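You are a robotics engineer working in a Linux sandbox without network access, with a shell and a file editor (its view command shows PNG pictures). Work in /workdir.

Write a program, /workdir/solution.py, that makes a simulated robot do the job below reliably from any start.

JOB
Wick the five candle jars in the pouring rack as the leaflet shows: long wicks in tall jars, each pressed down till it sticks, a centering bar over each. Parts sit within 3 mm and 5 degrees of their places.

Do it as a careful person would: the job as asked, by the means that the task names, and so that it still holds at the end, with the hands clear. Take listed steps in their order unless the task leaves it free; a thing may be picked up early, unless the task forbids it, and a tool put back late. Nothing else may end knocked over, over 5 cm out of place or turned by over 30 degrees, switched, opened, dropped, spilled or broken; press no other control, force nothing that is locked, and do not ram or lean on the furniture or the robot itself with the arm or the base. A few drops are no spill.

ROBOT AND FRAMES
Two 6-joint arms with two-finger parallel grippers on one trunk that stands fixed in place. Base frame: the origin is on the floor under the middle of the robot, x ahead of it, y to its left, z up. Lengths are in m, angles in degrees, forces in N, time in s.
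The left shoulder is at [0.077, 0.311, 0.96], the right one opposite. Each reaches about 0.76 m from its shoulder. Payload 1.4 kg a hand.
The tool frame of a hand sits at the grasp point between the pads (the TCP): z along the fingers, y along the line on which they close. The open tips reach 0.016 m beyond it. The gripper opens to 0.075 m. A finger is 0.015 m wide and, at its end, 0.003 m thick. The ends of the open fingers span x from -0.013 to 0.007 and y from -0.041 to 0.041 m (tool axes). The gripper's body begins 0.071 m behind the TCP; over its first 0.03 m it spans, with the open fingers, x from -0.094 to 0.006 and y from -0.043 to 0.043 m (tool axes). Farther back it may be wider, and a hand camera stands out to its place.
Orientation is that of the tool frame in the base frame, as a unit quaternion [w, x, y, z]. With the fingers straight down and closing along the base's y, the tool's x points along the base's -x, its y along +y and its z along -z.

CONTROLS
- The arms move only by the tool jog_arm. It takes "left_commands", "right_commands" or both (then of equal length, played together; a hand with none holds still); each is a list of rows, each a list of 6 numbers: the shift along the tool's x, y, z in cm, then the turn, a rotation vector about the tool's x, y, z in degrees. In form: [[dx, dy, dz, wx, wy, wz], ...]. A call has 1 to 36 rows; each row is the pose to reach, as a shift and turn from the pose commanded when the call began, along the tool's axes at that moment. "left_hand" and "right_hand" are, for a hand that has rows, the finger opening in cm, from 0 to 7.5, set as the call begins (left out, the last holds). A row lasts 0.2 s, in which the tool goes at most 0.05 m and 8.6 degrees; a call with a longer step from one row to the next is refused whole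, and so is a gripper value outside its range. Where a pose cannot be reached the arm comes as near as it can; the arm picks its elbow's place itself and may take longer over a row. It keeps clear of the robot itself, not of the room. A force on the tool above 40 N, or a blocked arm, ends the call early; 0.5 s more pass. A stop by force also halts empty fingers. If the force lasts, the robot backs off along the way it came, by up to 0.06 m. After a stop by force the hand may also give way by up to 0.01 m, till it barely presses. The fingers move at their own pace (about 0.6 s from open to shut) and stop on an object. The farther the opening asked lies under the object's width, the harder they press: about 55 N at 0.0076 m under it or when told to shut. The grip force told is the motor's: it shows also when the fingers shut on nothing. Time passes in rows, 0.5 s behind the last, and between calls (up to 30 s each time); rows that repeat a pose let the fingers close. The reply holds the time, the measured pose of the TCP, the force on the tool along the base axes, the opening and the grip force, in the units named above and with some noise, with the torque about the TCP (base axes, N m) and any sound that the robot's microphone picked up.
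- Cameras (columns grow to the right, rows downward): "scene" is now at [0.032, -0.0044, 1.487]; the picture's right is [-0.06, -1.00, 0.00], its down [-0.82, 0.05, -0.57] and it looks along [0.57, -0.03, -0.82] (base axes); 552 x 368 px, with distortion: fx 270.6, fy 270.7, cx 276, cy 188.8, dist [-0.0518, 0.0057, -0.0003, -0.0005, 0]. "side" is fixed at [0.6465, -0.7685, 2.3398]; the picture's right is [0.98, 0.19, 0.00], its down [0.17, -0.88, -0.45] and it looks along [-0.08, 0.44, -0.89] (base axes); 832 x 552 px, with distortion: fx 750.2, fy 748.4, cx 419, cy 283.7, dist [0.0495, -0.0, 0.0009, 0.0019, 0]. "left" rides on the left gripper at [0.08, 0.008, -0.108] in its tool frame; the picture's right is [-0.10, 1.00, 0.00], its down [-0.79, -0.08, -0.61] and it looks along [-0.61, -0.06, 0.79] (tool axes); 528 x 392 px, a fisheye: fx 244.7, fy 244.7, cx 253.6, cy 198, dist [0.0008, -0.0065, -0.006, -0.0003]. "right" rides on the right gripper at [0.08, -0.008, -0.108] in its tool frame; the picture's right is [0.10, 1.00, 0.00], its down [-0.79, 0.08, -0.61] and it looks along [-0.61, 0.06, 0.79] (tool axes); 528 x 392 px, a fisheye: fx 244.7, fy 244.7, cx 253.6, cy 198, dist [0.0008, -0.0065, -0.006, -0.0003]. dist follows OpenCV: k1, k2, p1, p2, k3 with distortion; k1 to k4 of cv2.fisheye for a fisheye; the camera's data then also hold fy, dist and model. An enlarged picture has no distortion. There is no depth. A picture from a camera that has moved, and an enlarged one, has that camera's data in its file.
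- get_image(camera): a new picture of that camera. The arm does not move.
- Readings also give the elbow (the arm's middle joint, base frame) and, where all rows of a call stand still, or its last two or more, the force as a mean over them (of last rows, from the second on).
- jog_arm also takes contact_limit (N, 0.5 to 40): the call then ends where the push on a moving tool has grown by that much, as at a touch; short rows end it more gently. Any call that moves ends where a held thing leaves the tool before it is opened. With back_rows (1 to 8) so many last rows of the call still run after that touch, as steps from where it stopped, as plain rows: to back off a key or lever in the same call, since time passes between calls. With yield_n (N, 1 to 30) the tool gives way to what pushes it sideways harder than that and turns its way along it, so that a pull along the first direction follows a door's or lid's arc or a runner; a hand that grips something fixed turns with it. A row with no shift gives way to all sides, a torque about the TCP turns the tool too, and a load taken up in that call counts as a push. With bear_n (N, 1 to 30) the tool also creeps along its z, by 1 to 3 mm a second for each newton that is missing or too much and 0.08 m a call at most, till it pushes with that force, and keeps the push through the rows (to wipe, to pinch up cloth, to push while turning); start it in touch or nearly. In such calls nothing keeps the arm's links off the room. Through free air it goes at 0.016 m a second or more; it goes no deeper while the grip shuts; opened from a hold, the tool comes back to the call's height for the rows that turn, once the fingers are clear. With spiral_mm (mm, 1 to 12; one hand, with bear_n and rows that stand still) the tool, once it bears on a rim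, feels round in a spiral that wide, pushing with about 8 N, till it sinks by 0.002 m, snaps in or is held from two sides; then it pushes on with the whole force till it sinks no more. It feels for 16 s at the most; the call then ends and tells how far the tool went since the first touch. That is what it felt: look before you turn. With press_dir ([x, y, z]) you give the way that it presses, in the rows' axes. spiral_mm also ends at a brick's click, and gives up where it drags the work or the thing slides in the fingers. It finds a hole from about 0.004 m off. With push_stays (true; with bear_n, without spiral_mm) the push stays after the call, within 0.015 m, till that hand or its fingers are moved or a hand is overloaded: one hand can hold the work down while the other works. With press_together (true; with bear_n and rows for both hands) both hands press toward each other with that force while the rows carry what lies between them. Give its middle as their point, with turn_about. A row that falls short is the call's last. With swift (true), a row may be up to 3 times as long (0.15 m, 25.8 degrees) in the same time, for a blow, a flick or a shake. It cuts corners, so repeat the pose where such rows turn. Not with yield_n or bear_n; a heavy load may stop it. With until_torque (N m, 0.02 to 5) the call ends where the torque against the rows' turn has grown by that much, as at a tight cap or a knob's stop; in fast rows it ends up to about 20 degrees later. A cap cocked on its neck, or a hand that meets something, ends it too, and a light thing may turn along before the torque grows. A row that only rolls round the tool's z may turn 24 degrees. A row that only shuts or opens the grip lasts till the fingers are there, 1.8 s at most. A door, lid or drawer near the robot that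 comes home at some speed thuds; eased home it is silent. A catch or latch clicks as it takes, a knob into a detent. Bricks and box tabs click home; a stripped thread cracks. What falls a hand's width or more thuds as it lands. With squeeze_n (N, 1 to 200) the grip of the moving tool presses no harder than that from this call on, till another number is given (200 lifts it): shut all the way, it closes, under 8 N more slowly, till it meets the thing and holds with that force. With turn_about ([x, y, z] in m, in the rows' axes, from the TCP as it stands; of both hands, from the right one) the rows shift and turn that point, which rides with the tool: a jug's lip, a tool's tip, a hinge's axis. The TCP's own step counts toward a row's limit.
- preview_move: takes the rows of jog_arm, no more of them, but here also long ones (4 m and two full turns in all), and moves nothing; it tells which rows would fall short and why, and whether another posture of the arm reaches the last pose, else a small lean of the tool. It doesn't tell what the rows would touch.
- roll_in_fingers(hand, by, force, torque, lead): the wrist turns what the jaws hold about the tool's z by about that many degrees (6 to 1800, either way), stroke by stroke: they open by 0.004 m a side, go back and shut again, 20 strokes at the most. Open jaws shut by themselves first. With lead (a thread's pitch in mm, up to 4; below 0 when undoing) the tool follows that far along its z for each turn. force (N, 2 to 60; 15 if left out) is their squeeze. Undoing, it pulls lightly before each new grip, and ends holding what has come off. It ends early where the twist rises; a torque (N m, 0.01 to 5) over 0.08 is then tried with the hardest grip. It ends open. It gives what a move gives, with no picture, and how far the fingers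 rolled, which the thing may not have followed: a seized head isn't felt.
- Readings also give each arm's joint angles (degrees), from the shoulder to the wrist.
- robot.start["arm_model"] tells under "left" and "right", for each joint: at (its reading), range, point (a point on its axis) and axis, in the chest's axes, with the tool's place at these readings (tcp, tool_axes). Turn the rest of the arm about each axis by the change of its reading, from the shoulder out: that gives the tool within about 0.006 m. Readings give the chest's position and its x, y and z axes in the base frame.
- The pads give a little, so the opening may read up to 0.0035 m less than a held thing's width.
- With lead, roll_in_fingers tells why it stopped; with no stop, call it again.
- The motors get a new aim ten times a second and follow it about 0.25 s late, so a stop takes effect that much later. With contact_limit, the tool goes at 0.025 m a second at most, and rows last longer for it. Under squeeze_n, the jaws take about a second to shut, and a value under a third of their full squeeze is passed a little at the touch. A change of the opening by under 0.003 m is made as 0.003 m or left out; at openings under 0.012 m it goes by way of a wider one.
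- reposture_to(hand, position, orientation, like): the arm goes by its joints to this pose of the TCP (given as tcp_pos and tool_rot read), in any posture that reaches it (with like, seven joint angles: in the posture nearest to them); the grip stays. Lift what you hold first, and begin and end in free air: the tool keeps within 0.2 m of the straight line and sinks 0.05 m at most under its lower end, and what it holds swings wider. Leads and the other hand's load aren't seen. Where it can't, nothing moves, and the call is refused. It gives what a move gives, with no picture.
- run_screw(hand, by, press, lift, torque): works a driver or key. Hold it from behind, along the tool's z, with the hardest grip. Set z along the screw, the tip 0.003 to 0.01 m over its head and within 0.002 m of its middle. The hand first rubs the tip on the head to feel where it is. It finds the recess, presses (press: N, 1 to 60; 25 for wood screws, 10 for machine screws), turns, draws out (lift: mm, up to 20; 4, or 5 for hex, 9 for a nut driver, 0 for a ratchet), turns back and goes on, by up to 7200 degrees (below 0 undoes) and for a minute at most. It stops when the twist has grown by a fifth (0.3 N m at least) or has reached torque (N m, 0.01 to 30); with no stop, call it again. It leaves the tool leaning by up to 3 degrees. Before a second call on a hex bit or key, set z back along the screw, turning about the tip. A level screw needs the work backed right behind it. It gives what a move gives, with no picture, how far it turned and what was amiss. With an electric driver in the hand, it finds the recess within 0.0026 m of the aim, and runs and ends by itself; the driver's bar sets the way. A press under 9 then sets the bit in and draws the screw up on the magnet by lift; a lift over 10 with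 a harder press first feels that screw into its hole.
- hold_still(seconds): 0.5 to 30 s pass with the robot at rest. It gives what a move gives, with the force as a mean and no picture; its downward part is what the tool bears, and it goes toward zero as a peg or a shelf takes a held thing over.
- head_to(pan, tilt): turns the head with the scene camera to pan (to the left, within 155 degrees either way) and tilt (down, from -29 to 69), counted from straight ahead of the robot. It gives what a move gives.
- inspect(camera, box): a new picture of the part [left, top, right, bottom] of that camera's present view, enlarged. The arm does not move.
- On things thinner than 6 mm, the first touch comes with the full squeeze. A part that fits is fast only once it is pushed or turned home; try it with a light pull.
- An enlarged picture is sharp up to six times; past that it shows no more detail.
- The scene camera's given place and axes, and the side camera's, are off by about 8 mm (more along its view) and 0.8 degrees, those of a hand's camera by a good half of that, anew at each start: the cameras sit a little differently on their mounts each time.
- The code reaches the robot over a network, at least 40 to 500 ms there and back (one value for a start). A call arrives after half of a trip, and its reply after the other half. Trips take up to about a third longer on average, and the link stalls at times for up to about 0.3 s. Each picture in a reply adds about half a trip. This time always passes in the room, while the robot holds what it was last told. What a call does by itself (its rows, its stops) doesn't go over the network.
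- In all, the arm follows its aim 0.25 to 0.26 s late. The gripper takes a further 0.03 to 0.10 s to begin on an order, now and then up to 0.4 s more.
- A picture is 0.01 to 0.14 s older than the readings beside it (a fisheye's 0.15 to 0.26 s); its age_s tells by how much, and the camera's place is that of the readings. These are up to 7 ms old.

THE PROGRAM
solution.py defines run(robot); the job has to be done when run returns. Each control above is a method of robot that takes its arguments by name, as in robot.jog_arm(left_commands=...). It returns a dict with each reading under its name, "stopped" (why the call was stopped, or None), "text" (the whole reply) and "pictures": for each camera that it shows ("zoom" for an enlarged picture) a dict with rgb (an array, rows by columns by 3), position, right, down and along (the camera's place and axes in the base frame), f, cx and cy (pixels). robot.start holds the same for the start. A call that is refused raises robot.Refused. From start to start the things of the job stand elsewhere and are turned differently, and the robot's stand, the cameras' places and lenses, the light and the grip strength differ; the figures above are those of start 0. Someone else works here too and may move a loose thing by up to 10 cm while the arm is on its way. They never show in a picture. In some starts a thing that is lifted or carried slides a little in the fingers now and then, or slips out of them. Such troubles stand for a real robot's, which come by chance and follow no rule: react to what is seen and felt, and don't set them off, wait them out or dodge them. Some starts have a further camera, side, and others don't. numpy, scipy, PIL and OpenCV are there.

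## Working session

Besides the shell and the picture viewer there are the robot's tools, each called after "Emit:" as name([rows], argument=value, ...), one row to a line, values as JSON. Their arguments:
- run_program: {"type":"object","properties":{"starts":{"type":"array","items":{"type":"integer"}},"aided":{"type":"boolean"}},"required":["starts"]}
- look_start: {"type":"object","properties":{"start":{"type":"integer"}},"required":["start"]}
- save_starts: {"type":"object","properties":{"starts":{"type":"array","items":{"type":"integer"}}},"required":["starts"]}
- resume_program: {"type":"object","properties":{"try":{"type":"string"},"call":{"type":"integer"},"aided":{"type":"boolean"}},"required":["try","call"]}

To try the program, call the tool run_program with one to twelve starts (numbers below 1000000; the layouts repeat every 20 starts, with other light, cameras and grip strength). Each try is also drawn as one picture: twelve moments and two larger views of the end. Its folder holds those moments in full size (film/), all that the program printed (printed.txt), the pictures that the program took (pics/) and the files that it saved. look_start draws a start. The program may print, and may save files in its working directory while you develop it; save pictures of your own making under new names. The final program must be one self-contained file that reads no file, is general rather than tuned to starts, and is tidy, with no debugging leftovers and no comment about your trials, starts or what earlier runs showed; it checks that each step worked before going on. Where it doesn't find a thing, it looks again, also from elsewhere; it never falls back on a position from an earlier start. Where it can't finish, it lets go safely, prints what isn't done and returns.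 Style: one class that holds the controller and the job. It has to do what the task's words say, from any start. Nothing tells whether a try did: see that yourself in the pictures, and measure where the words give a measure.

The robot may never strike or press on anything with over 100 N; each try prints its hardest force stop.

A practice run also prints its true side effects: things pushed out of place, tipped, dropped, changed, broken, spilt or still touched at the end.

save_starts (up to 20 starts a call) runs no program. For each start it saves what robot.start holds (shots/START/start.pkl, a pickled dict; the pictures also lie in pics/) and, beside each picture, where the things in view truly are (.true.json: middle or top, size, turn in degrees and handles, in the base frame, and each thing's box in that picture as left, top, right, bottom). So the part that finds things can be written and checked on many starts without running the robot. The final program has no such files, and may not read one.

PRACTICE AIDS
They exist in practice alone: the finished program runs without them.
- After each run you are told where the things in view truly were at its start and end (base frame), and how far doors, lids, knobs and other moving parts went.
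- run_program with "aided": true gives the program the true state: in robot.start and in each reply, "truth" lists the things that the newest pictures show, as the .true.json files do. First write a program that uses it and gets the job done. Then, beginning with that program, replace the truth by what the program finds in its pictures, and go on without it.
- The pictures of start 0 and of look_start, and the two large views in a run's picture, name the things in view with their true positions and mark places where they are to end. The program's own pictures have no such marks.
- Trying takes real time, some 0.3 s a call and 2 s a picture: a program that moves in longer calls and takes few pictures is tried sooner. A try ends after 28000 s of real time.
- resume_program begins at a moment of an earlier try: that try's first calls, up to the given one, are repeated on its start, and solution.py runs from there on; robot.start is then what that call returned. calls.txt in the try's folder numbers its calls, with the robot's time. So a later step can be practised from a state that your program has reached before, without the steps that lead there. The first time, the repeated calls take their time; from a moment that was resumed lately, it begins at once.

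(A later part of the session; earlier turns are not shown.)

```bash
cd /workdir && ls && wc -l src/*.py main.py solution.py && cat src/a_head.py
```

```text
dev
main.py
pics
runs
shots
solution.py
src
start0
v
   561 src/a_head.py
   165 src/b_vision.py
   314 src/c_filter.py
    71 src/d_track.py
   244 src/e_move.py
   332 src/f_find.py
   177 src/g_plan.py
   284 src/h_handle.py
   139 src/i_job.py
  2287 main.py
  2420 solution.py
  6994 total
"""Wick five candle jars in the pouring rack: jars, then wicks, then centering bars.

One Kalman filter holds the reading errors of both arms, the mounts of the hand
cameras and the pose of every part. It is fed by fitting edge models of the parts
to enlarged hand-camera pictures. The filter's world frame is the base frame,
shifted so that the top of the work board lies exactly at z = BOARD.
"""
import copy
import itertools
import time
from collections import Counter
from types import SimpleNamespace

import cv2
import numpy as np
from scipy.ndimage import gaussian_filter1d
from scipy.spatial import ConvexHull, cKDTree
from scipy.spatial.transform import Rotation

HANDS = ("left", "right")
OTHER = {"left": "right", "right": "left"}
JOINTS = [0, 1, 3, 4, 5, 6]             # the six joints among the seven readings
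UP = np.array([0.0, 0.0, 1.0])
MM = 0.001
DEG = np.pi / 180

# Sizes (m). Each part's origin is the middle of its foot (the board's, of its top), z up.
BOARD, BOARD_THICKNESS, BOARD_HALF = 0.75, 0.011, (0.168, 0.378)
TABLE = BOARD - BOARD_THICKNESS
RACK_HALF = (0.195, 0.039)
RACK_PLATE, RACK_PITCH, RING_TOP = 0.008, 0.078, 0.02
RING_OUTER, RING_MOUTH, RING_INNER, RING_INNER_TOP = 0.0329, 0.0274, 0.0255, 0.018
JAR_RADIUS, JAR_WALL, JAR_FLOOR = 0.025, 0.0031, 0.009
RING_BEVEL, LIP_BEVEL, BASE_BEVEL, TIP_BEVEL = 0.0007, 0.0013, 0.002, 0.0008
RECESS_MOUTH, RECESS_RADIUS, RECESS_FLOOR = 0.0124, 0.0094, 0.006       # takes the wick's tab
JAR_HEIGHT = {"short": 0.048, "tall": 0.066}
JAR_WEIGHT = {"short": 1.0, "tall": 1.2}                                # N
WICK_HEIGHT = {"short": 0.074, "tall": 0.092}
WICK_RADIUS, TAB_RADIUS, TAB_THICKNESS = 0.0015, 0.009, 0.001
COLLAR_RADIUS, COLLAR_FOOT, COLLAR_TOP = 0.0026, 0.003, 0.006
BAR_HALF = (0.033, 0.008)
BAR_UNDERSIDE, BAR_TOP, BAR_HOLE, BAR_BEVEL = 0.005, 0.013, 0.00225, 0.00015
FOOT_INNER, FOOT_CHAMFER = 0.0259, 0.0014
KINDS = ("jar", "wick", "bar")          # in the order of the leaflet's steps
LEAFLET_ORDER = ("short", "tall", "short", "tall", "short")     # of the jars along the rack
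ROLLS = {"jar": (0, 90, 180), "wick": (0, 96), "bar": (0, 90, 180)}     # tilts (degrees) at which they rest
STATION_ORDER = (0, 2, 4, 1, 3)         # low jars first: that leaves the hand most room
STAND_FRONT, STAND_TOP, SHOULDER_RADIUS = 0.16, 0.862, 0.06     # the robot's own body

# The range of each thing's colour, as the logarithm of red over blue.
WARMTH = {"rack": (-0.25, 0.18), "board": (0.22, 0.75), "tall jar": (-1.1, -0.18), "short jar": (0.09, 0.42),
          "wick": (-0.25, 0.24), "bar": (0.58, 1.4)}
FAIR_FIT, SURE_FIT = 0.5, 0.75          # shares of a model's edges found in a picture
NUDGE, SLIDE = (2.5 * MM, 3 * DEG), (6 * MM, 10 * DEG)   # how far a part may move unnoticed
LENS_FIELD = np.array([205, 185])       # pixels about a hand camera's axis that are worth enlarging
OPEN_BY = 0.014                         # the open fingers' room around a part
PICK_RISE = 0.045                       # how far above a grip the hand waits and looks
LEAST_BEND = 18 * DEG                   # of an elbow
PRESS_FORCES = (5, 10, 14, 17, 20, 23, 26, 29)      # N, raised till a wick sticks
GIVE = 0.33 * MM                        # per N: how far a pressing hand bends beyond what its motors tell
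SNAP, POP = "snap", "pop"               # the sounds of a wick that sticks, and of one that comes off
# How a part is lowered into the mouth of its seat: how far, in what steps, and how exactly.
ENTRY = {"jar": (MM, 3 * MM, 0.8 * MM), "wick": (3 * MM, 4 * MM, 1.2 * MM), "bar": (5 * MM, 1.5 * MM, 0.6 * MM)}
PATIENCE = 7                            # failed tries at one step of the job
STOP_COST = 2.5                         # of putting a part down on the way

# A finger in the tool frame, its pad at y = 0: the edges that its hand's camera sees, and
# sections (z, x of its back, thickness) from the tip to the root.
FINGER_OUTER_EDGE = np.array([(5.44, 2.83, 15), (5.71, 7.69, -13.3), (5.73, 22.55, -49)]) * MM
FINGER_BACK_EDGE = np.array([(-17.85, 0.06, 0), (-45.1, 1.88, -30)]) * MM
FINGER_TIP_EDGE = np.array([(4.25, 0.6, 16), (4.25, 1.4, 16)]) * MM
FINGER_SECTIONS = np.array([(16.3, -4, 3), (-13.3, -31, 8), (-34, -51, 17), (-49, -88, 23),
                            (-73, -94, 24)]) * MM

# An arm's share of the filter's state, and how well each entry is known at first.
OFFSET, SAG, BASE, TIP, MOUNT, PLAY = (slice(0, 6), slice(6, 10), slice(10, 16),
                                       slice(16, 19), slice(19, 25), slice(25, 31))
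PLAY_SPREAD = np.array([0.5 * MM] * 3 + [0.1 * DEG] * 3)
ARM_SPREAD = np.r_[np.array([1, 1.2, 1.2, 3, 2.5, 3]) * DEG, np.array([0.8, 1.0, 1.6, 2]) * DEG,
                   [12 * MM] * 3, [0.3 * DEG] * 3, [0.6 * MM] * 3,
                   [4.5 * MM] * 3, [0.5 * DEG] * 3, PLAY_SPREAD]
STIFFNESS = np.array([80, 80, 80, 12, 10, 10])          # of the joints, N m per radian
USUAL_SAG = np.array([2.3, -2.0, 5.5, 6.5]) * DEG       # per metre of lever


# ---------------------------------------------------------------- geometry

def unit(v):
    return v / np.maximum(np.linalg.norm(v, axis=-1, keepdims=True), 1e-12)


def turn(vector):
    """The rotation matrix of a rotation vector."""
    return cv2.Rodrigues(np.asarray(vector, float))[0]


def frame(position=(0, 0, 0), rotation=None):
    pose = np.eye(4)
    pose[:3, 3] = position
    if rotation is not None:
        pose[:3, :3] = rotation
    return pose


def inverse(pose):
    return frame(-pose[:3, :3].T @ pose[:3, 3], pose[:3, :3].T)


def carry(pose, points):
    return np.asarray(points) @ pose[..., :3, :3].swapaxes(-1, -2) + pose[..., None, :3, 3].squeeze(
        -2 if pose.ndim == 2 else ())


def nudged(pose, twist):
    """A pose shifted, and turned about its own origin, along its parent's axes."""
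    return frame(pose[:3, 3] + twist[:3], turn(twist[3:]) @ pose[:3, :3])


def shifted(poses, shift):
    poses = poses.copy()
    poses[..., :3, 3] += shift
    return poses


def twist_between(start, end):
    rotation = Rotation.from_matrix(end[:3, :3] @ start[:3, :3].T)
    return np.r_[end[:3, 3] - start[:3, 3], rotation.as_rotvec()]


def between(start, end, shift, angle):
    """Poses on the straight way from start to end, in steps no longer than given."""
    twist = twist_between(start, end)
    count = int(max(np.linalg.norm(twist[:3]) / shift, np.linalg.norm(twist[3:]) / angle)) + 1
    return [nudged(start, twist * step / count) for step in range(1, count + 1)]


def waypoints(legs, extra):
    """Some of the poses of a path, and one more."""
    return sum(legs, [])[::-3] + [extra]


def capped(vector, length):
    return vector * min(1, length / max(np.linalg.norm(vector), 1e-12))


def lever(arm):
    """Maps a twist about one point to the same motion about a point `arm` away."""
    matrix = np.eye(6)
    matrix[:3, 3:] = np.cross(np.eye(3), arm).T
    return matrix


def twice(rotation):
    return np.kron(np.eye(2), rotation)


def tilt_of(pose):
    return np.arccos(np.clip(pose[2, 2], -1, 1))


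def yaw_of(pose):
    return np.arctan2(pose[1, 0], pose[0, 0])


def level_frame(position, yaw=0.0):
    return frame(position, turn(UP * yaw))


def tool_frame(position, heading, lean):
    """Fingers down, the camera looking along `heading`, the tips leaning that way by `lean`."""
    return frame(position, turn(UP * heading) @ turn([0, np.pi - lean, 0]))


def way_out(tool):
    """The direction nearest to up in which open fingers slide off what lies between them."""
    return unit(UP - tool[:3, 1] * tool[2, 1])


def extent(twist):
    """How far a twist shifts, and how far it turns."""
    return np.linalg.norm(twist.reshape(2, 3), axis=1)


def convex(corners):
    """A convex solid as its corners and bounding planes."""
    corners = np.array(corners, float)
    return corners, np.unique(ConvexHull(corners).equations.round(6), axis=0)


def block(xs, ys, zs):
    return convex(list(itertools.product(xs, ys, zs)))


def finger(side):
    return [convex([(x, side * y, z) for z, back, thickness in pair
                    for x in (back, 0.006) for y in (0, thickness)])
            for pair in zip(FINGER_SECTIONS, FINGER_SECTIONS[1:])]


FINGERS = {side: finger(side) for side in (-1, 1)}
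PALM = [block((-0.094, 0.006), (-0.05, 0.05), (-0.101, -0.071)),
        block((-0.094, -0.010), (-0.036, 0.036), (-0.27, -0.101))]
CAMERA_BODY = [block((0.072, 0.106), (-0.022, 0.022), (-0.134, -0.100)),
               block((-0.02, 0.08), (-0.014, 0.014), (-0.126, -0.108))]
BAR_BODY = block((-BAR_HALF[0], BAR_HALF[0]), (-BAR_HALF[1], BAR_HALF[1]), (BAR_UNDERSIDE, BAR_TOP))
BOARD_BODY = block((-BOARD_HALF[0], BOARD_HALF[0]), (-BOARD_HALF[1], BOARD_HALF[1]),
                   (-BOARD_THICKNESS, 0))
# Balls (x, y, z, radius) in the tool frame that cover a hand.
HAND_BALLS = np.array([(-0.01, 0, -0.015, 0.05), (-0.044, 0, -0.085, 0.08), (0.03, 0, -0.117, 0.03),
                       (0.09, 0, -0.117, 0.035), (-0.044, 0, -0.17, 0.055)])


def hand_solids(opening, camera=True):
    """The hand as (solid, its shift in the tool frame)."""
    solids = [(solid, np.array([0, side * opening / 2, 0]))
              for side in (-1, 1) for solid in FINGERS[side]]
    return solids + [(solid, np.zeros(3)) for solid in PALM + (CAMERA_BODY if camera else [])]


def hand_gaps(tools, opening, points, most=0.02):
    """How far, up to `most`, each of a stack of tool poses keeps the hand from the points."""
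    gaps = np.full(len(tools), most)
    if len(tools) and len(points):
        points = points[cKDTree(tools[:, :3, 3]).query(points)[0] < 0.25]
        local = ((points - tools[:, None, :3, 3]) @ tools[:, :3, :3]).astype(np.float32)
        which, near = np.nonzero(np.abs(local[..., 1]) < max(0.05, opening / 2 + 0.025) + most)
        local = local[which, near]
        for (corners, planes), shift in hand_solids(opening):
            boxed = ((local > corners.min(0) + shift - most)
                     & (local < corners.max(0) + shift + most)).all(1)
            outside = ((local[boxed] - shift) @ planes[:, :3].T + planes[:, 3]).max(1)
            np.minimum.at(gaps, which[boxed], outside)
    return gaps


def hand_corners(opening):
    return np.vstack([corners + shift for (corners, _), shift in hand_solids(opening)])


def hidden_by_solid(eye, points, planes, margin):
    """Which sight lines pass through a convex solid grown by `margin`."""
    start = planes[:, :3] @ eye + planes[:, 3] - margin
    rate = (points - eye) @ planes[:, :3].T
    rate[np.abs(rate) < 1e-12] = 1e-12
    crossing = -start / rate
    enter = np.where(rate < 0, crossing, 0).max(1)
    leave = np.where(rate > 0, crossing, 1).min(1)
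    return np.maximum(enter, 0) < np.minimum(leave, 1)


def hidden_by_stand(eyes, points):
    """Which sight lines pass through the plate that the robot's arms stand on."""
    ahead = np.maximum(points[..., 0] - eyes[..., 0], 1e-6)
    height = eyes[..., 2] + (points[..., 2] - eyes[..., 2]) * (STAND_FRONT - eyes[..., 0]) / ahead
    return (eyes[..., 0] < STAND_FRONT) & (height < STAND_TOP)


def hidden_by_tube(eye, points, inner, outer, low, high):
    """Which sight lines pass through the wall of an upright tube."""
    ray = points - eye
    rise = np.where(np.abs(ray[:, 2]) < 1e-9, 1e-9, ray[:, 2])
    ends = np.sort([(low - eye[2]) / rise, (high - eye[2]) / rise], axis=0)
    enter, leave = np.maximum(ends[0], 0), np.minimum(ends[1], 1)
    flat = ray[:, :2]
    nearest = np.clip(-(flat @ eye[:2]) / np.maximum((flat ** 2).sum(1), 1e-12), enter, leave)
    near, first, last = (np.linalg.norm(eye[:2] + t[:, None] * flat, axis=1)
                         for t in (nearest, enter, leave))
    return (enter < leave) & (near < outer) & (np.maximum(first, last) > inner)


def hidden_by_part(part, eye, points, own):
    """Which points (in the part's frame) the part hides; `own` for points on its own edges."""
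    grow = -0.9 * MM if own else 0.7 * MM
    if part.kind == "jar":
        top = part.height + (-0.6 * MM if own else grow)
        return (hidden_by_tube(eye, points, JAR_RADIUS - JAR_WALL - grow, JAR_RADIUS + grow, MM, top)
                | hidden_by_tube(eye, points, -1, JAR_RADIUS + grow, MM, RECESS_FLOOR - MM))
    if part.kind == "wick":
        return hidden_by_tube(eye, points, -1, WICK_RADIUS + grow, 0, part.height + grow)
    if part.kind == "bar":
        return hidden_by_solid(eye, points, BAR_BODY[1], -0.3 * MM if own else grow)
    if part.kind == "board":
        return hidden_by_solid(eye, points, BOARD_BODY[1], -3 * MM)
    walls = ((RING_INNER, RING_INNER_TOP), (RING_MOUTH, RING_TOP))
    return np.any([hidden_by_tube(eye - seat, points - seat, inner - grow, RING_OUTER + grow, MM, top + grow / 2)
                   for seat in map(ring_seat, range(5)) for inner, top in walls], axis=0)


def ring_seat(index):
    return np.array([(index - 2) * RACK_PITCH, 0, 0])


# ---------------------------------------------------------------- edge models
# A row is a point, its tangent, the radius of the rounding whose outline is seen
# there, and two directions: the edge shows if the eye lies towards either of them.

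def circle_edge(radius, z, count, rounding=0.0, outward=0.0, upward=1.0, middle=(0, 0, 0)):
    angle = (np.arange(count) + 0.5) * 2 * np.pi / count
    radial = np.c_[np.cos(angle), np.sin(angle), 0 * angle]
    facing = outward * radial + upward * UP
    return np.c_[middle + radius * radial + z * UP, np.cross(UP, radial),
                 np.full(count, rounding), facing, facing]


def line_edge(start, end, count, rounding=0.0, faces=((0, 0, 0), (0, 0, 0))):
    start, end = np.array(start, float), np.array(end, float)
    points = start + np.outer((np.arange(count) + 0.5) / count, end - start)
    return np.c_[points, np.tile(np.r_[unit(end - start), rounding, faces[0], faces[1]], (count, 1))]


def rod_edges(radius, low, high, count):
    return [line_edge(UP * low, UP * high, count, side * radius) for side in (-1, 1)]


def block_edges(low, high, spacing):
    low, high, axes, edges = np.array(low), np.array(high), np.eye(3), []
    for a, b, c in ((0, 1, 2), (1, 2, 0), (2, 0, 1)):
        for i, j in itertools.product((0, 1), repeat=2):
            start = low + (high - low) * (axes[b] * i + axes[c] * j)
            length = high[a] - low[a]
            edges.append(line_edge(start, start + axes[a] * length, max(2, round(length / spacing)),
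                                   faces=(axes[b] * (2 * i - 1), axes[c] * (2 * j - 1))))
    return edges


def rack_edges():
    edges = block_edges((-RACK_HALF[0], -RACK_HALF[1], 0), (*RACK_HALF, RACK_PLATE), 0.012)
    edges = [edge for edge in edges if edge[0, 2] > RACK_PLATE - 1e-6]
    for seat in map(ring_seat, range(5)):
        edges += [circle_edge(RING_OUTER - RING_BEVEL, RING_TOP - RING_BEVEL, 44, -RING_BEVEL, middle=seat),
                  circle_edge(RING_MOUTH, RING_TOP, 24, middle=seat),
                  circle_edge(RING_INNER, RING_INNER_TOP, 44, outward=-1, upward=1, middle=seat),
                  circle_edge(RING_INNER, RACK_PLATE, 24, outward=-1, upward=-0.25, middle=seat)]
    return edges


def board_edges():
    return block_edges(BOARD_BODY[0].min(0), BOARD_BODY[0].max(0), 0.006)


def jar_edges(height):
    inner, lip, foot = JAR_RADIUS - JAR_WALL, LIP_BEVEL, BASE_BEVEL
    return [circle_edge(JAR_RADIUS - lip, height - lip, 80, -lip, outward=-1, upward=0.1),
            circle_edge(inner + lip, height - lip, 80, lip, outward=1, upward=0.1),
            circle_edge(inner, JAR_FLOOR, 36, outward=-1, upward=0),
            circle_edge(RECESS_MOUTH, JAR_FLOOR, 24),
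            circle_edge(RECESS_RADIUS, RECESS_FLOOR, 16),
            circle_edge(JAR_RADIUS - foot, foot, 80, -foot, outward=1, upward=0),
            circle_edge(JAR_RADIUS - foot, foot, 80, foot, outward=-1, upward=-0.1),
            *rod_edges(JAR_RADIUS, 0.002, height - 0.002, 14)]


def wick_edges(height):
    return [circle_edge(TAB_RADIUS, TAB_THICKNESS, 48, outward=-1, upward=0),
            circle_edge(TAB_RADIUS, TAB_THICKNESS / 2, 48, outward=1, upward=0),
            circle_edge(WICK_RADIUS - TIP_BEVEL, height - TIP_BEVEL, 20, -TIP_BEVEL, outward=-1, upward=0),
            *rod_edges(COLLAR_RADIUS, COLLAR_FOOT, COLLAR_TOP, 3),
            *rod_edges(WICK_RADIUS, COLLAR_TOP + 0.002, height - 0.001, round(height / 0.003))]


def bar_edges():
    (length, width), cut = BAR_HALF, FOOT_CHAMFER
    edges = block_edges(np.array([-length, -width, BAR_UNDERSIDE]) + BAR_BEVEL,
                        np.array([length, width, BAR_TOP]) - BAR_BEVEL, 0.0025)
    for low, high in ((-length, -FOOT_INNER), (FOOT_INNER, length)):
        sides = block_edges((low, -width, cut), (high, width, BAR_UNDERSIDE), 0.0018)
        sole = block_edges((low + cut, cut - width, 0), (high - cut, width - cut, cut), 0.0025)
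        edges += [edge for edge in sides if edge[0, 2] < BAR_UNDERSIDE - 1e-6]
        edges += [np.c_[edge[:, :7], np.tile(-UP, (len(edge), 2))] for edge in sole if edge[0, 2] < 1e-6]
    return edges + [circle_edge(BAR_HOLE, BAR_TOP, 20),
                    circle_edge(BAR_HOLE, BAR_UNDERSIDE, 20, upward=-1)]


def numbered(edges):
    """Edges as one table, each row ending in the number of its edge."""
    return np.vstack([np.c_[edge, np.full(len(edge), number)] for number, edge in enumerate(edges)])


RING_ZONE = circle_edge(RING_OUTER + 0.012, 0, 12)[:, :3]


def finger_edges(opening):
    edges = []
    for side in (-1, 1):
        for line, count in ((FINGER_OUTER_EDGE, 20), (FINGER_BACK_EDGE, 16), (FINGER_TIP_EDGE, 3)):
            line = (line + [0, opening / 2, 0]) * [1, side, 1]
            edges += [line_edge(start + 0.08 * (end - start), end - 0.08 * (end - start), count)
                      for start, end in zip(line, line[1:])]
    return edges


def outline(edges, eye):
    """Where the edges are seen from `eye`, and which of them face it."""
    middle, tangent, rounding = edges[:, :3], edges[:, 3:6], edges[:, 6:7]
    sight = middle - eye
    facing = np.minimum((sight * edges[:, 7:10]).sum(1), (sight * edges[:, 10:13]).sum(1)) <= 0
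    across = sight - tangent * (sight * tangent).sum(1, keepdims=True)
    sine = np.minimum(np.abs(rounding) / np.linalg.norm(across, axis=1, keepdims=True), 0.99)
    across = unit(across)
    points = (middle + rounding * np.sqrt(1 - sine ** 2) * np.cross(tangent, across)
              - np.abs(rounding) * sine * across)
    return points, facing


def surface_points(kind, height):
    """Points on a part's surface, for keeping clear of it."""
    if kind == "jar":
        rings = [circle_edge(JAR_RADIUS, z, 24) for z in np.linspace(0, height, 6)]
    elif kind == "wick":
        rings = [circle_edge(TAB_RADIUS, 0, 8), line_edge((0, 0, 0), UP * (height + 0.003), 16)]
    elif kind == "bar":
        rings = block_edges((-BAR_HALF[0], -BAR_HALF[1], 0), (*BAR_HALF, BAR_TOP), 0.008)
    elif kind == "board":
        rings = [edge for edge in board_edges() if edge[0, 2] > -1e-6]
    else:
        rings = [circle_edge(RING_OUTER, height, 24, middle=ring_seat(k)) for k in range(5)]
        rings += block_edges((-RACK_HALF[0], -RACK_HALF[1], 0), (*RACK_HALF, RACK_PLATE), 0.015)
    return np.vstack(rings)[:, :3]


def colour_points(kind, height):
    """Points at which a part shows its own colour from any side."""
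    if kind == "jar":
        return np.vstack([circle_edge(0.016, z, 4)[:, :3] for z in np.linspace(0.008, height - 0.005, 3)])
    if kind == "wick":
        return circle_edge(0.006, TAB_THICKNESS, 8)[:, :3]
    (length, width), z = {"bar": (BAR_HALF, 0.009), "rack": (RACK_HALF, RACK_PLATE), "board": (BOARD_HALF, 0)}[kind]
    return np.array([(x * length, y * width, z) for x in np.linspace(-0.85, 0.85, 6) for y in (-0.5, 0.5)])


def name_of(kind, size):
    return f"{size} {kind}" if kind in ("jar", "wick") else kind


def new_part(kind, size=None):
    height = {"jar": JAR_HEIGHT.get(size), "wick": WICK_HEIGHT.get(size),
              "bar": BAR_TOP, "rack": RING_TOP, "board": 0.0}[kind]
    edges = {"jar": lambda: jar_edges(height), "wick": lambda: wick_edges(height),
             "bar": bar_edges, "rack": rack_edges, "board": board_edges}[kind]()
    name = name_of(kind, size)
    part = SimpleNamespace(kind=kind, size=size, name=name, height=height, edges=numbered(edges),
                           skin=surface_points(kind, height), swatch=colour_points(kind, height),
                           warmth=WARMTH.get(name) or WARMTH[kind], round=kind in ("jar", "wick"),
                           weight=JAR_WEIGHT[size] if kind == "jar" else 0.0)
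    part.grips = grips(part) if kind in KINDS else []
    return part


def symmetries(part):
    """Turns about a part's axis that leave it looking the same."""
    count = 2 if part.kind == "bar" else 24
    return np.array([level_frame((0, 0, 0), 2 * np.pi * k / count) for k in range(count)])


def nearest_spin(part, pose):
    """The turn about its axis, of those that leave a part looking the same, that is nearest to a pose's."""
    yaw = yaw_of(pose)
    return level_frame((0, 0, 0), yaw if part.round else np.pi * round(yaw / np.pi))


def attitudes(kind, fallen):
    """The ways in which a part may stand, or lie if `fallen`: rolls about its x axis and yaws to try."""
    standing, lying = {
        "jar": ([(0, [0]), (18, range(0, 360, 36))], [(90, range(0, 360, 15)), (180, [0])]),
        "wick": ([(0, [0])], [(96, range(0, 360, 4))]),
        "bar": ([(0, range(0, 180, 6)), (180, range(0, 180, 6))], [(90, range(0, 360, 6))])}[kind]
    return standing + lying * fallen


def resting(part, attitude, spot):
    """The pose of a part, turned as `attitude`, that lies on a level top with its middle over `spot`."""
    lowest = (part.skin @ attitude.T)[:, 2].min()
    return frame(spot - UP * lowest - attitude[:, 2] * [1, 1, 0] * part.height / 2, attitude)


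def settled(part, pose):
    """The pose into which a part tips when it is let go on the board in this one."""
    tilt = tilt_of(pose)
    roll = min(np.array(ROLLS[part.kind]) * DEG, key=lambda roll: abs(roll - tilt))
    attitude = turn(unit(np.cross(UP, pose[:3, 2])) * (roll - tilt)) @ pose[:3, :3]
    return resting(part, attitude, np.array([*carry(pose, UP * part.height / 2)[:2], BOARD]))


def grips(part):
    """Ways to hold a part: the tool's pose in the part's frame, the width held and a cost."""
    if part.kind == "jar":
        spots = [(UP * (part.height - depth), 0, 2 * JAR_RADIUS, 0.004, cost)
                 for depth, cost in ((0.014, 0), (0.008, 0.5))]
    elif part.kind == "wick":
        spots = [(UP * (part.height - depth), 0, 2 * WICK_RADIUS, along, cost)
                 for depth, along, cost in ((0.011, 0.005, 0), (0.012, 0.0135, 1.5), (0.03, 0.013, 2))]
    else:
        middle, (length, width) = (BAR_UNDERSIDE + BAR_TOP) / 2, 2 * np.array(BAR_HALF)
        places = [((x, 0, middle), 0, width, cost) for x, cost in ((0, 0), (-0.013, 0.8), (0.013, 0.8))]
        places += [(UP * z, np.pi / 2, length, cost) for z, cost in ((middle, 0.4), (BAR_UNDERSIDE, 0.8))]
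        spots = [(point, heading, span, along, cost + extra) for point, heading, span, cost in places
                 for along, extra in ((0.0100, 0), (0.0125, 0.3), (0.0145, 0.8))]
    ways = []
    for point, heading, width, along, cost in spots:
        pad = frame([(0.016 - along) / 3, 0, -along])
        tools = np.array([tool_frame(point, heading, lean) @ pad
                          for lean in np.arange(-180, 180, 5) * DEG])
        tools = tools[hand_gaps(tools, width + 0.012, part.skin) > 0.004]
        ways.append(SimpleNamespace(tools=tools, width=width, cost=cost))
    return ways


# ---------------------------------------------------------------- arm kinematics

def arm_geometry(start, hand):
    """The joints' axes in the base frame, with the arm stretched ahead at right angles."""
    model = start["arm_model"][hand]
    chest = frame(start["chest position"], np.array(start["chest axes"]).T)
    tool = frame(model["tcp"], Rotation.from_matrix(np.array(model["tool_axes"]).T).as_matrix())
    arm = SimpleNamespace(zero=np.radians(model["at"])[JOINTS], tool=chest @ tool,
                          limits=np.radians(model["range"])[JOINTS],
                          points=carry(chest, np.array(model["point"])[JOINTS]),
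                          axes=unit(np.array(model["axis"])[JOINTS] @ chest[:3, :3].T))
    zero = np.radians([0, 0, 90, 0, 90, 0])
    arm.tool, arm.points, arm.axes = forward(arm, zero)
    arm.zero = zero
    return arm


def forward(arm, joints):
    """The tool's pose, and a point and the direction of each joint's axis."""
    moved, points, axes = np.eye(4), [], []
    for point, axis, angle in zip(arm.points, arm.axes, joints - arm.zero):
        points.append(carry(moved, point))
        axes.append(moved[:3, :3] @ axis)
        rotation = turn(axis * angle)
        moved = moved @ frame(point - rotation @ point, rotation)
    return moved @ arm.tool, np.array(points), np.array(axes)


def backward(arm, poses):
    """Joint angles (elbow up) for a stack of tool poses, and how far the elbow is bent."""
    points = arm.points
    wrist_home = np.array([points[4, 0], points[0, 1], points[5, 2]])
    wrist = poses[:, :3, :3] @ carry(inverse(arm.tool), wrist_home) + poses[:, :3, 3]
    swing = np.arctan2(wrist[:, 1] - points[0, 1], wrist[:, 0] - points[0, 0])
    unswing = Rotation.from_rotvec(-np.outer(swing, UP)).as_matrix()
    change = unswing @ poses[:, :3, :3] @ arm.tool[:3, :3].T
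    pitch = np.arctan2(-change[:, 2, 0], change[:, 0, 0])
    pitch = np.where(pitch < -np.pi / 2, pitch + 2 * np.pi, pitch)
    side = np.arcsin(np.clip(change[:, 1, 0], -1, 1))
    roll = np.arctan2(-change[:, 1, 2], change[:, 1, 1])
    flat = points[:, 0] + 1j * points[:, 2]
    upper, lower = flat[2] - flat[1], flat[3] - flat[2]
    radius = np.hypot(*(wrist[:, :2] - points[0, :2]).T)
    span = (points[0, 0] + radius + 1j * wrist[:, 2] - flat[1]
            - (wrist_home[0] + 1j * wrist_home[2] - flat[3]) * np.exp(-1j * pitch))
    cosine = (abs(span) ** 2 - abs(upper) ** 2 - abs(lower) ** 2) / (2 * abs(upper) * abs(lower))
    bend = np.arccos(np.clip(cosine, -1, 1))
    elbow = np.maximum(bend, LEAST_BEND) + np.angle(lower / upper)
    shoulder = np.angle((upper + lower * np.exp(-1j * elbow)) / span)
    signs = np.sign(arm.axes[range(6), [2, 1, 1, 1, 2, 0]])
    joints = arm.zero + signs * np.c_[swing, shoulder, elbow, pitch - shoulder - elbow, side, roll]
    return joints, bend
```

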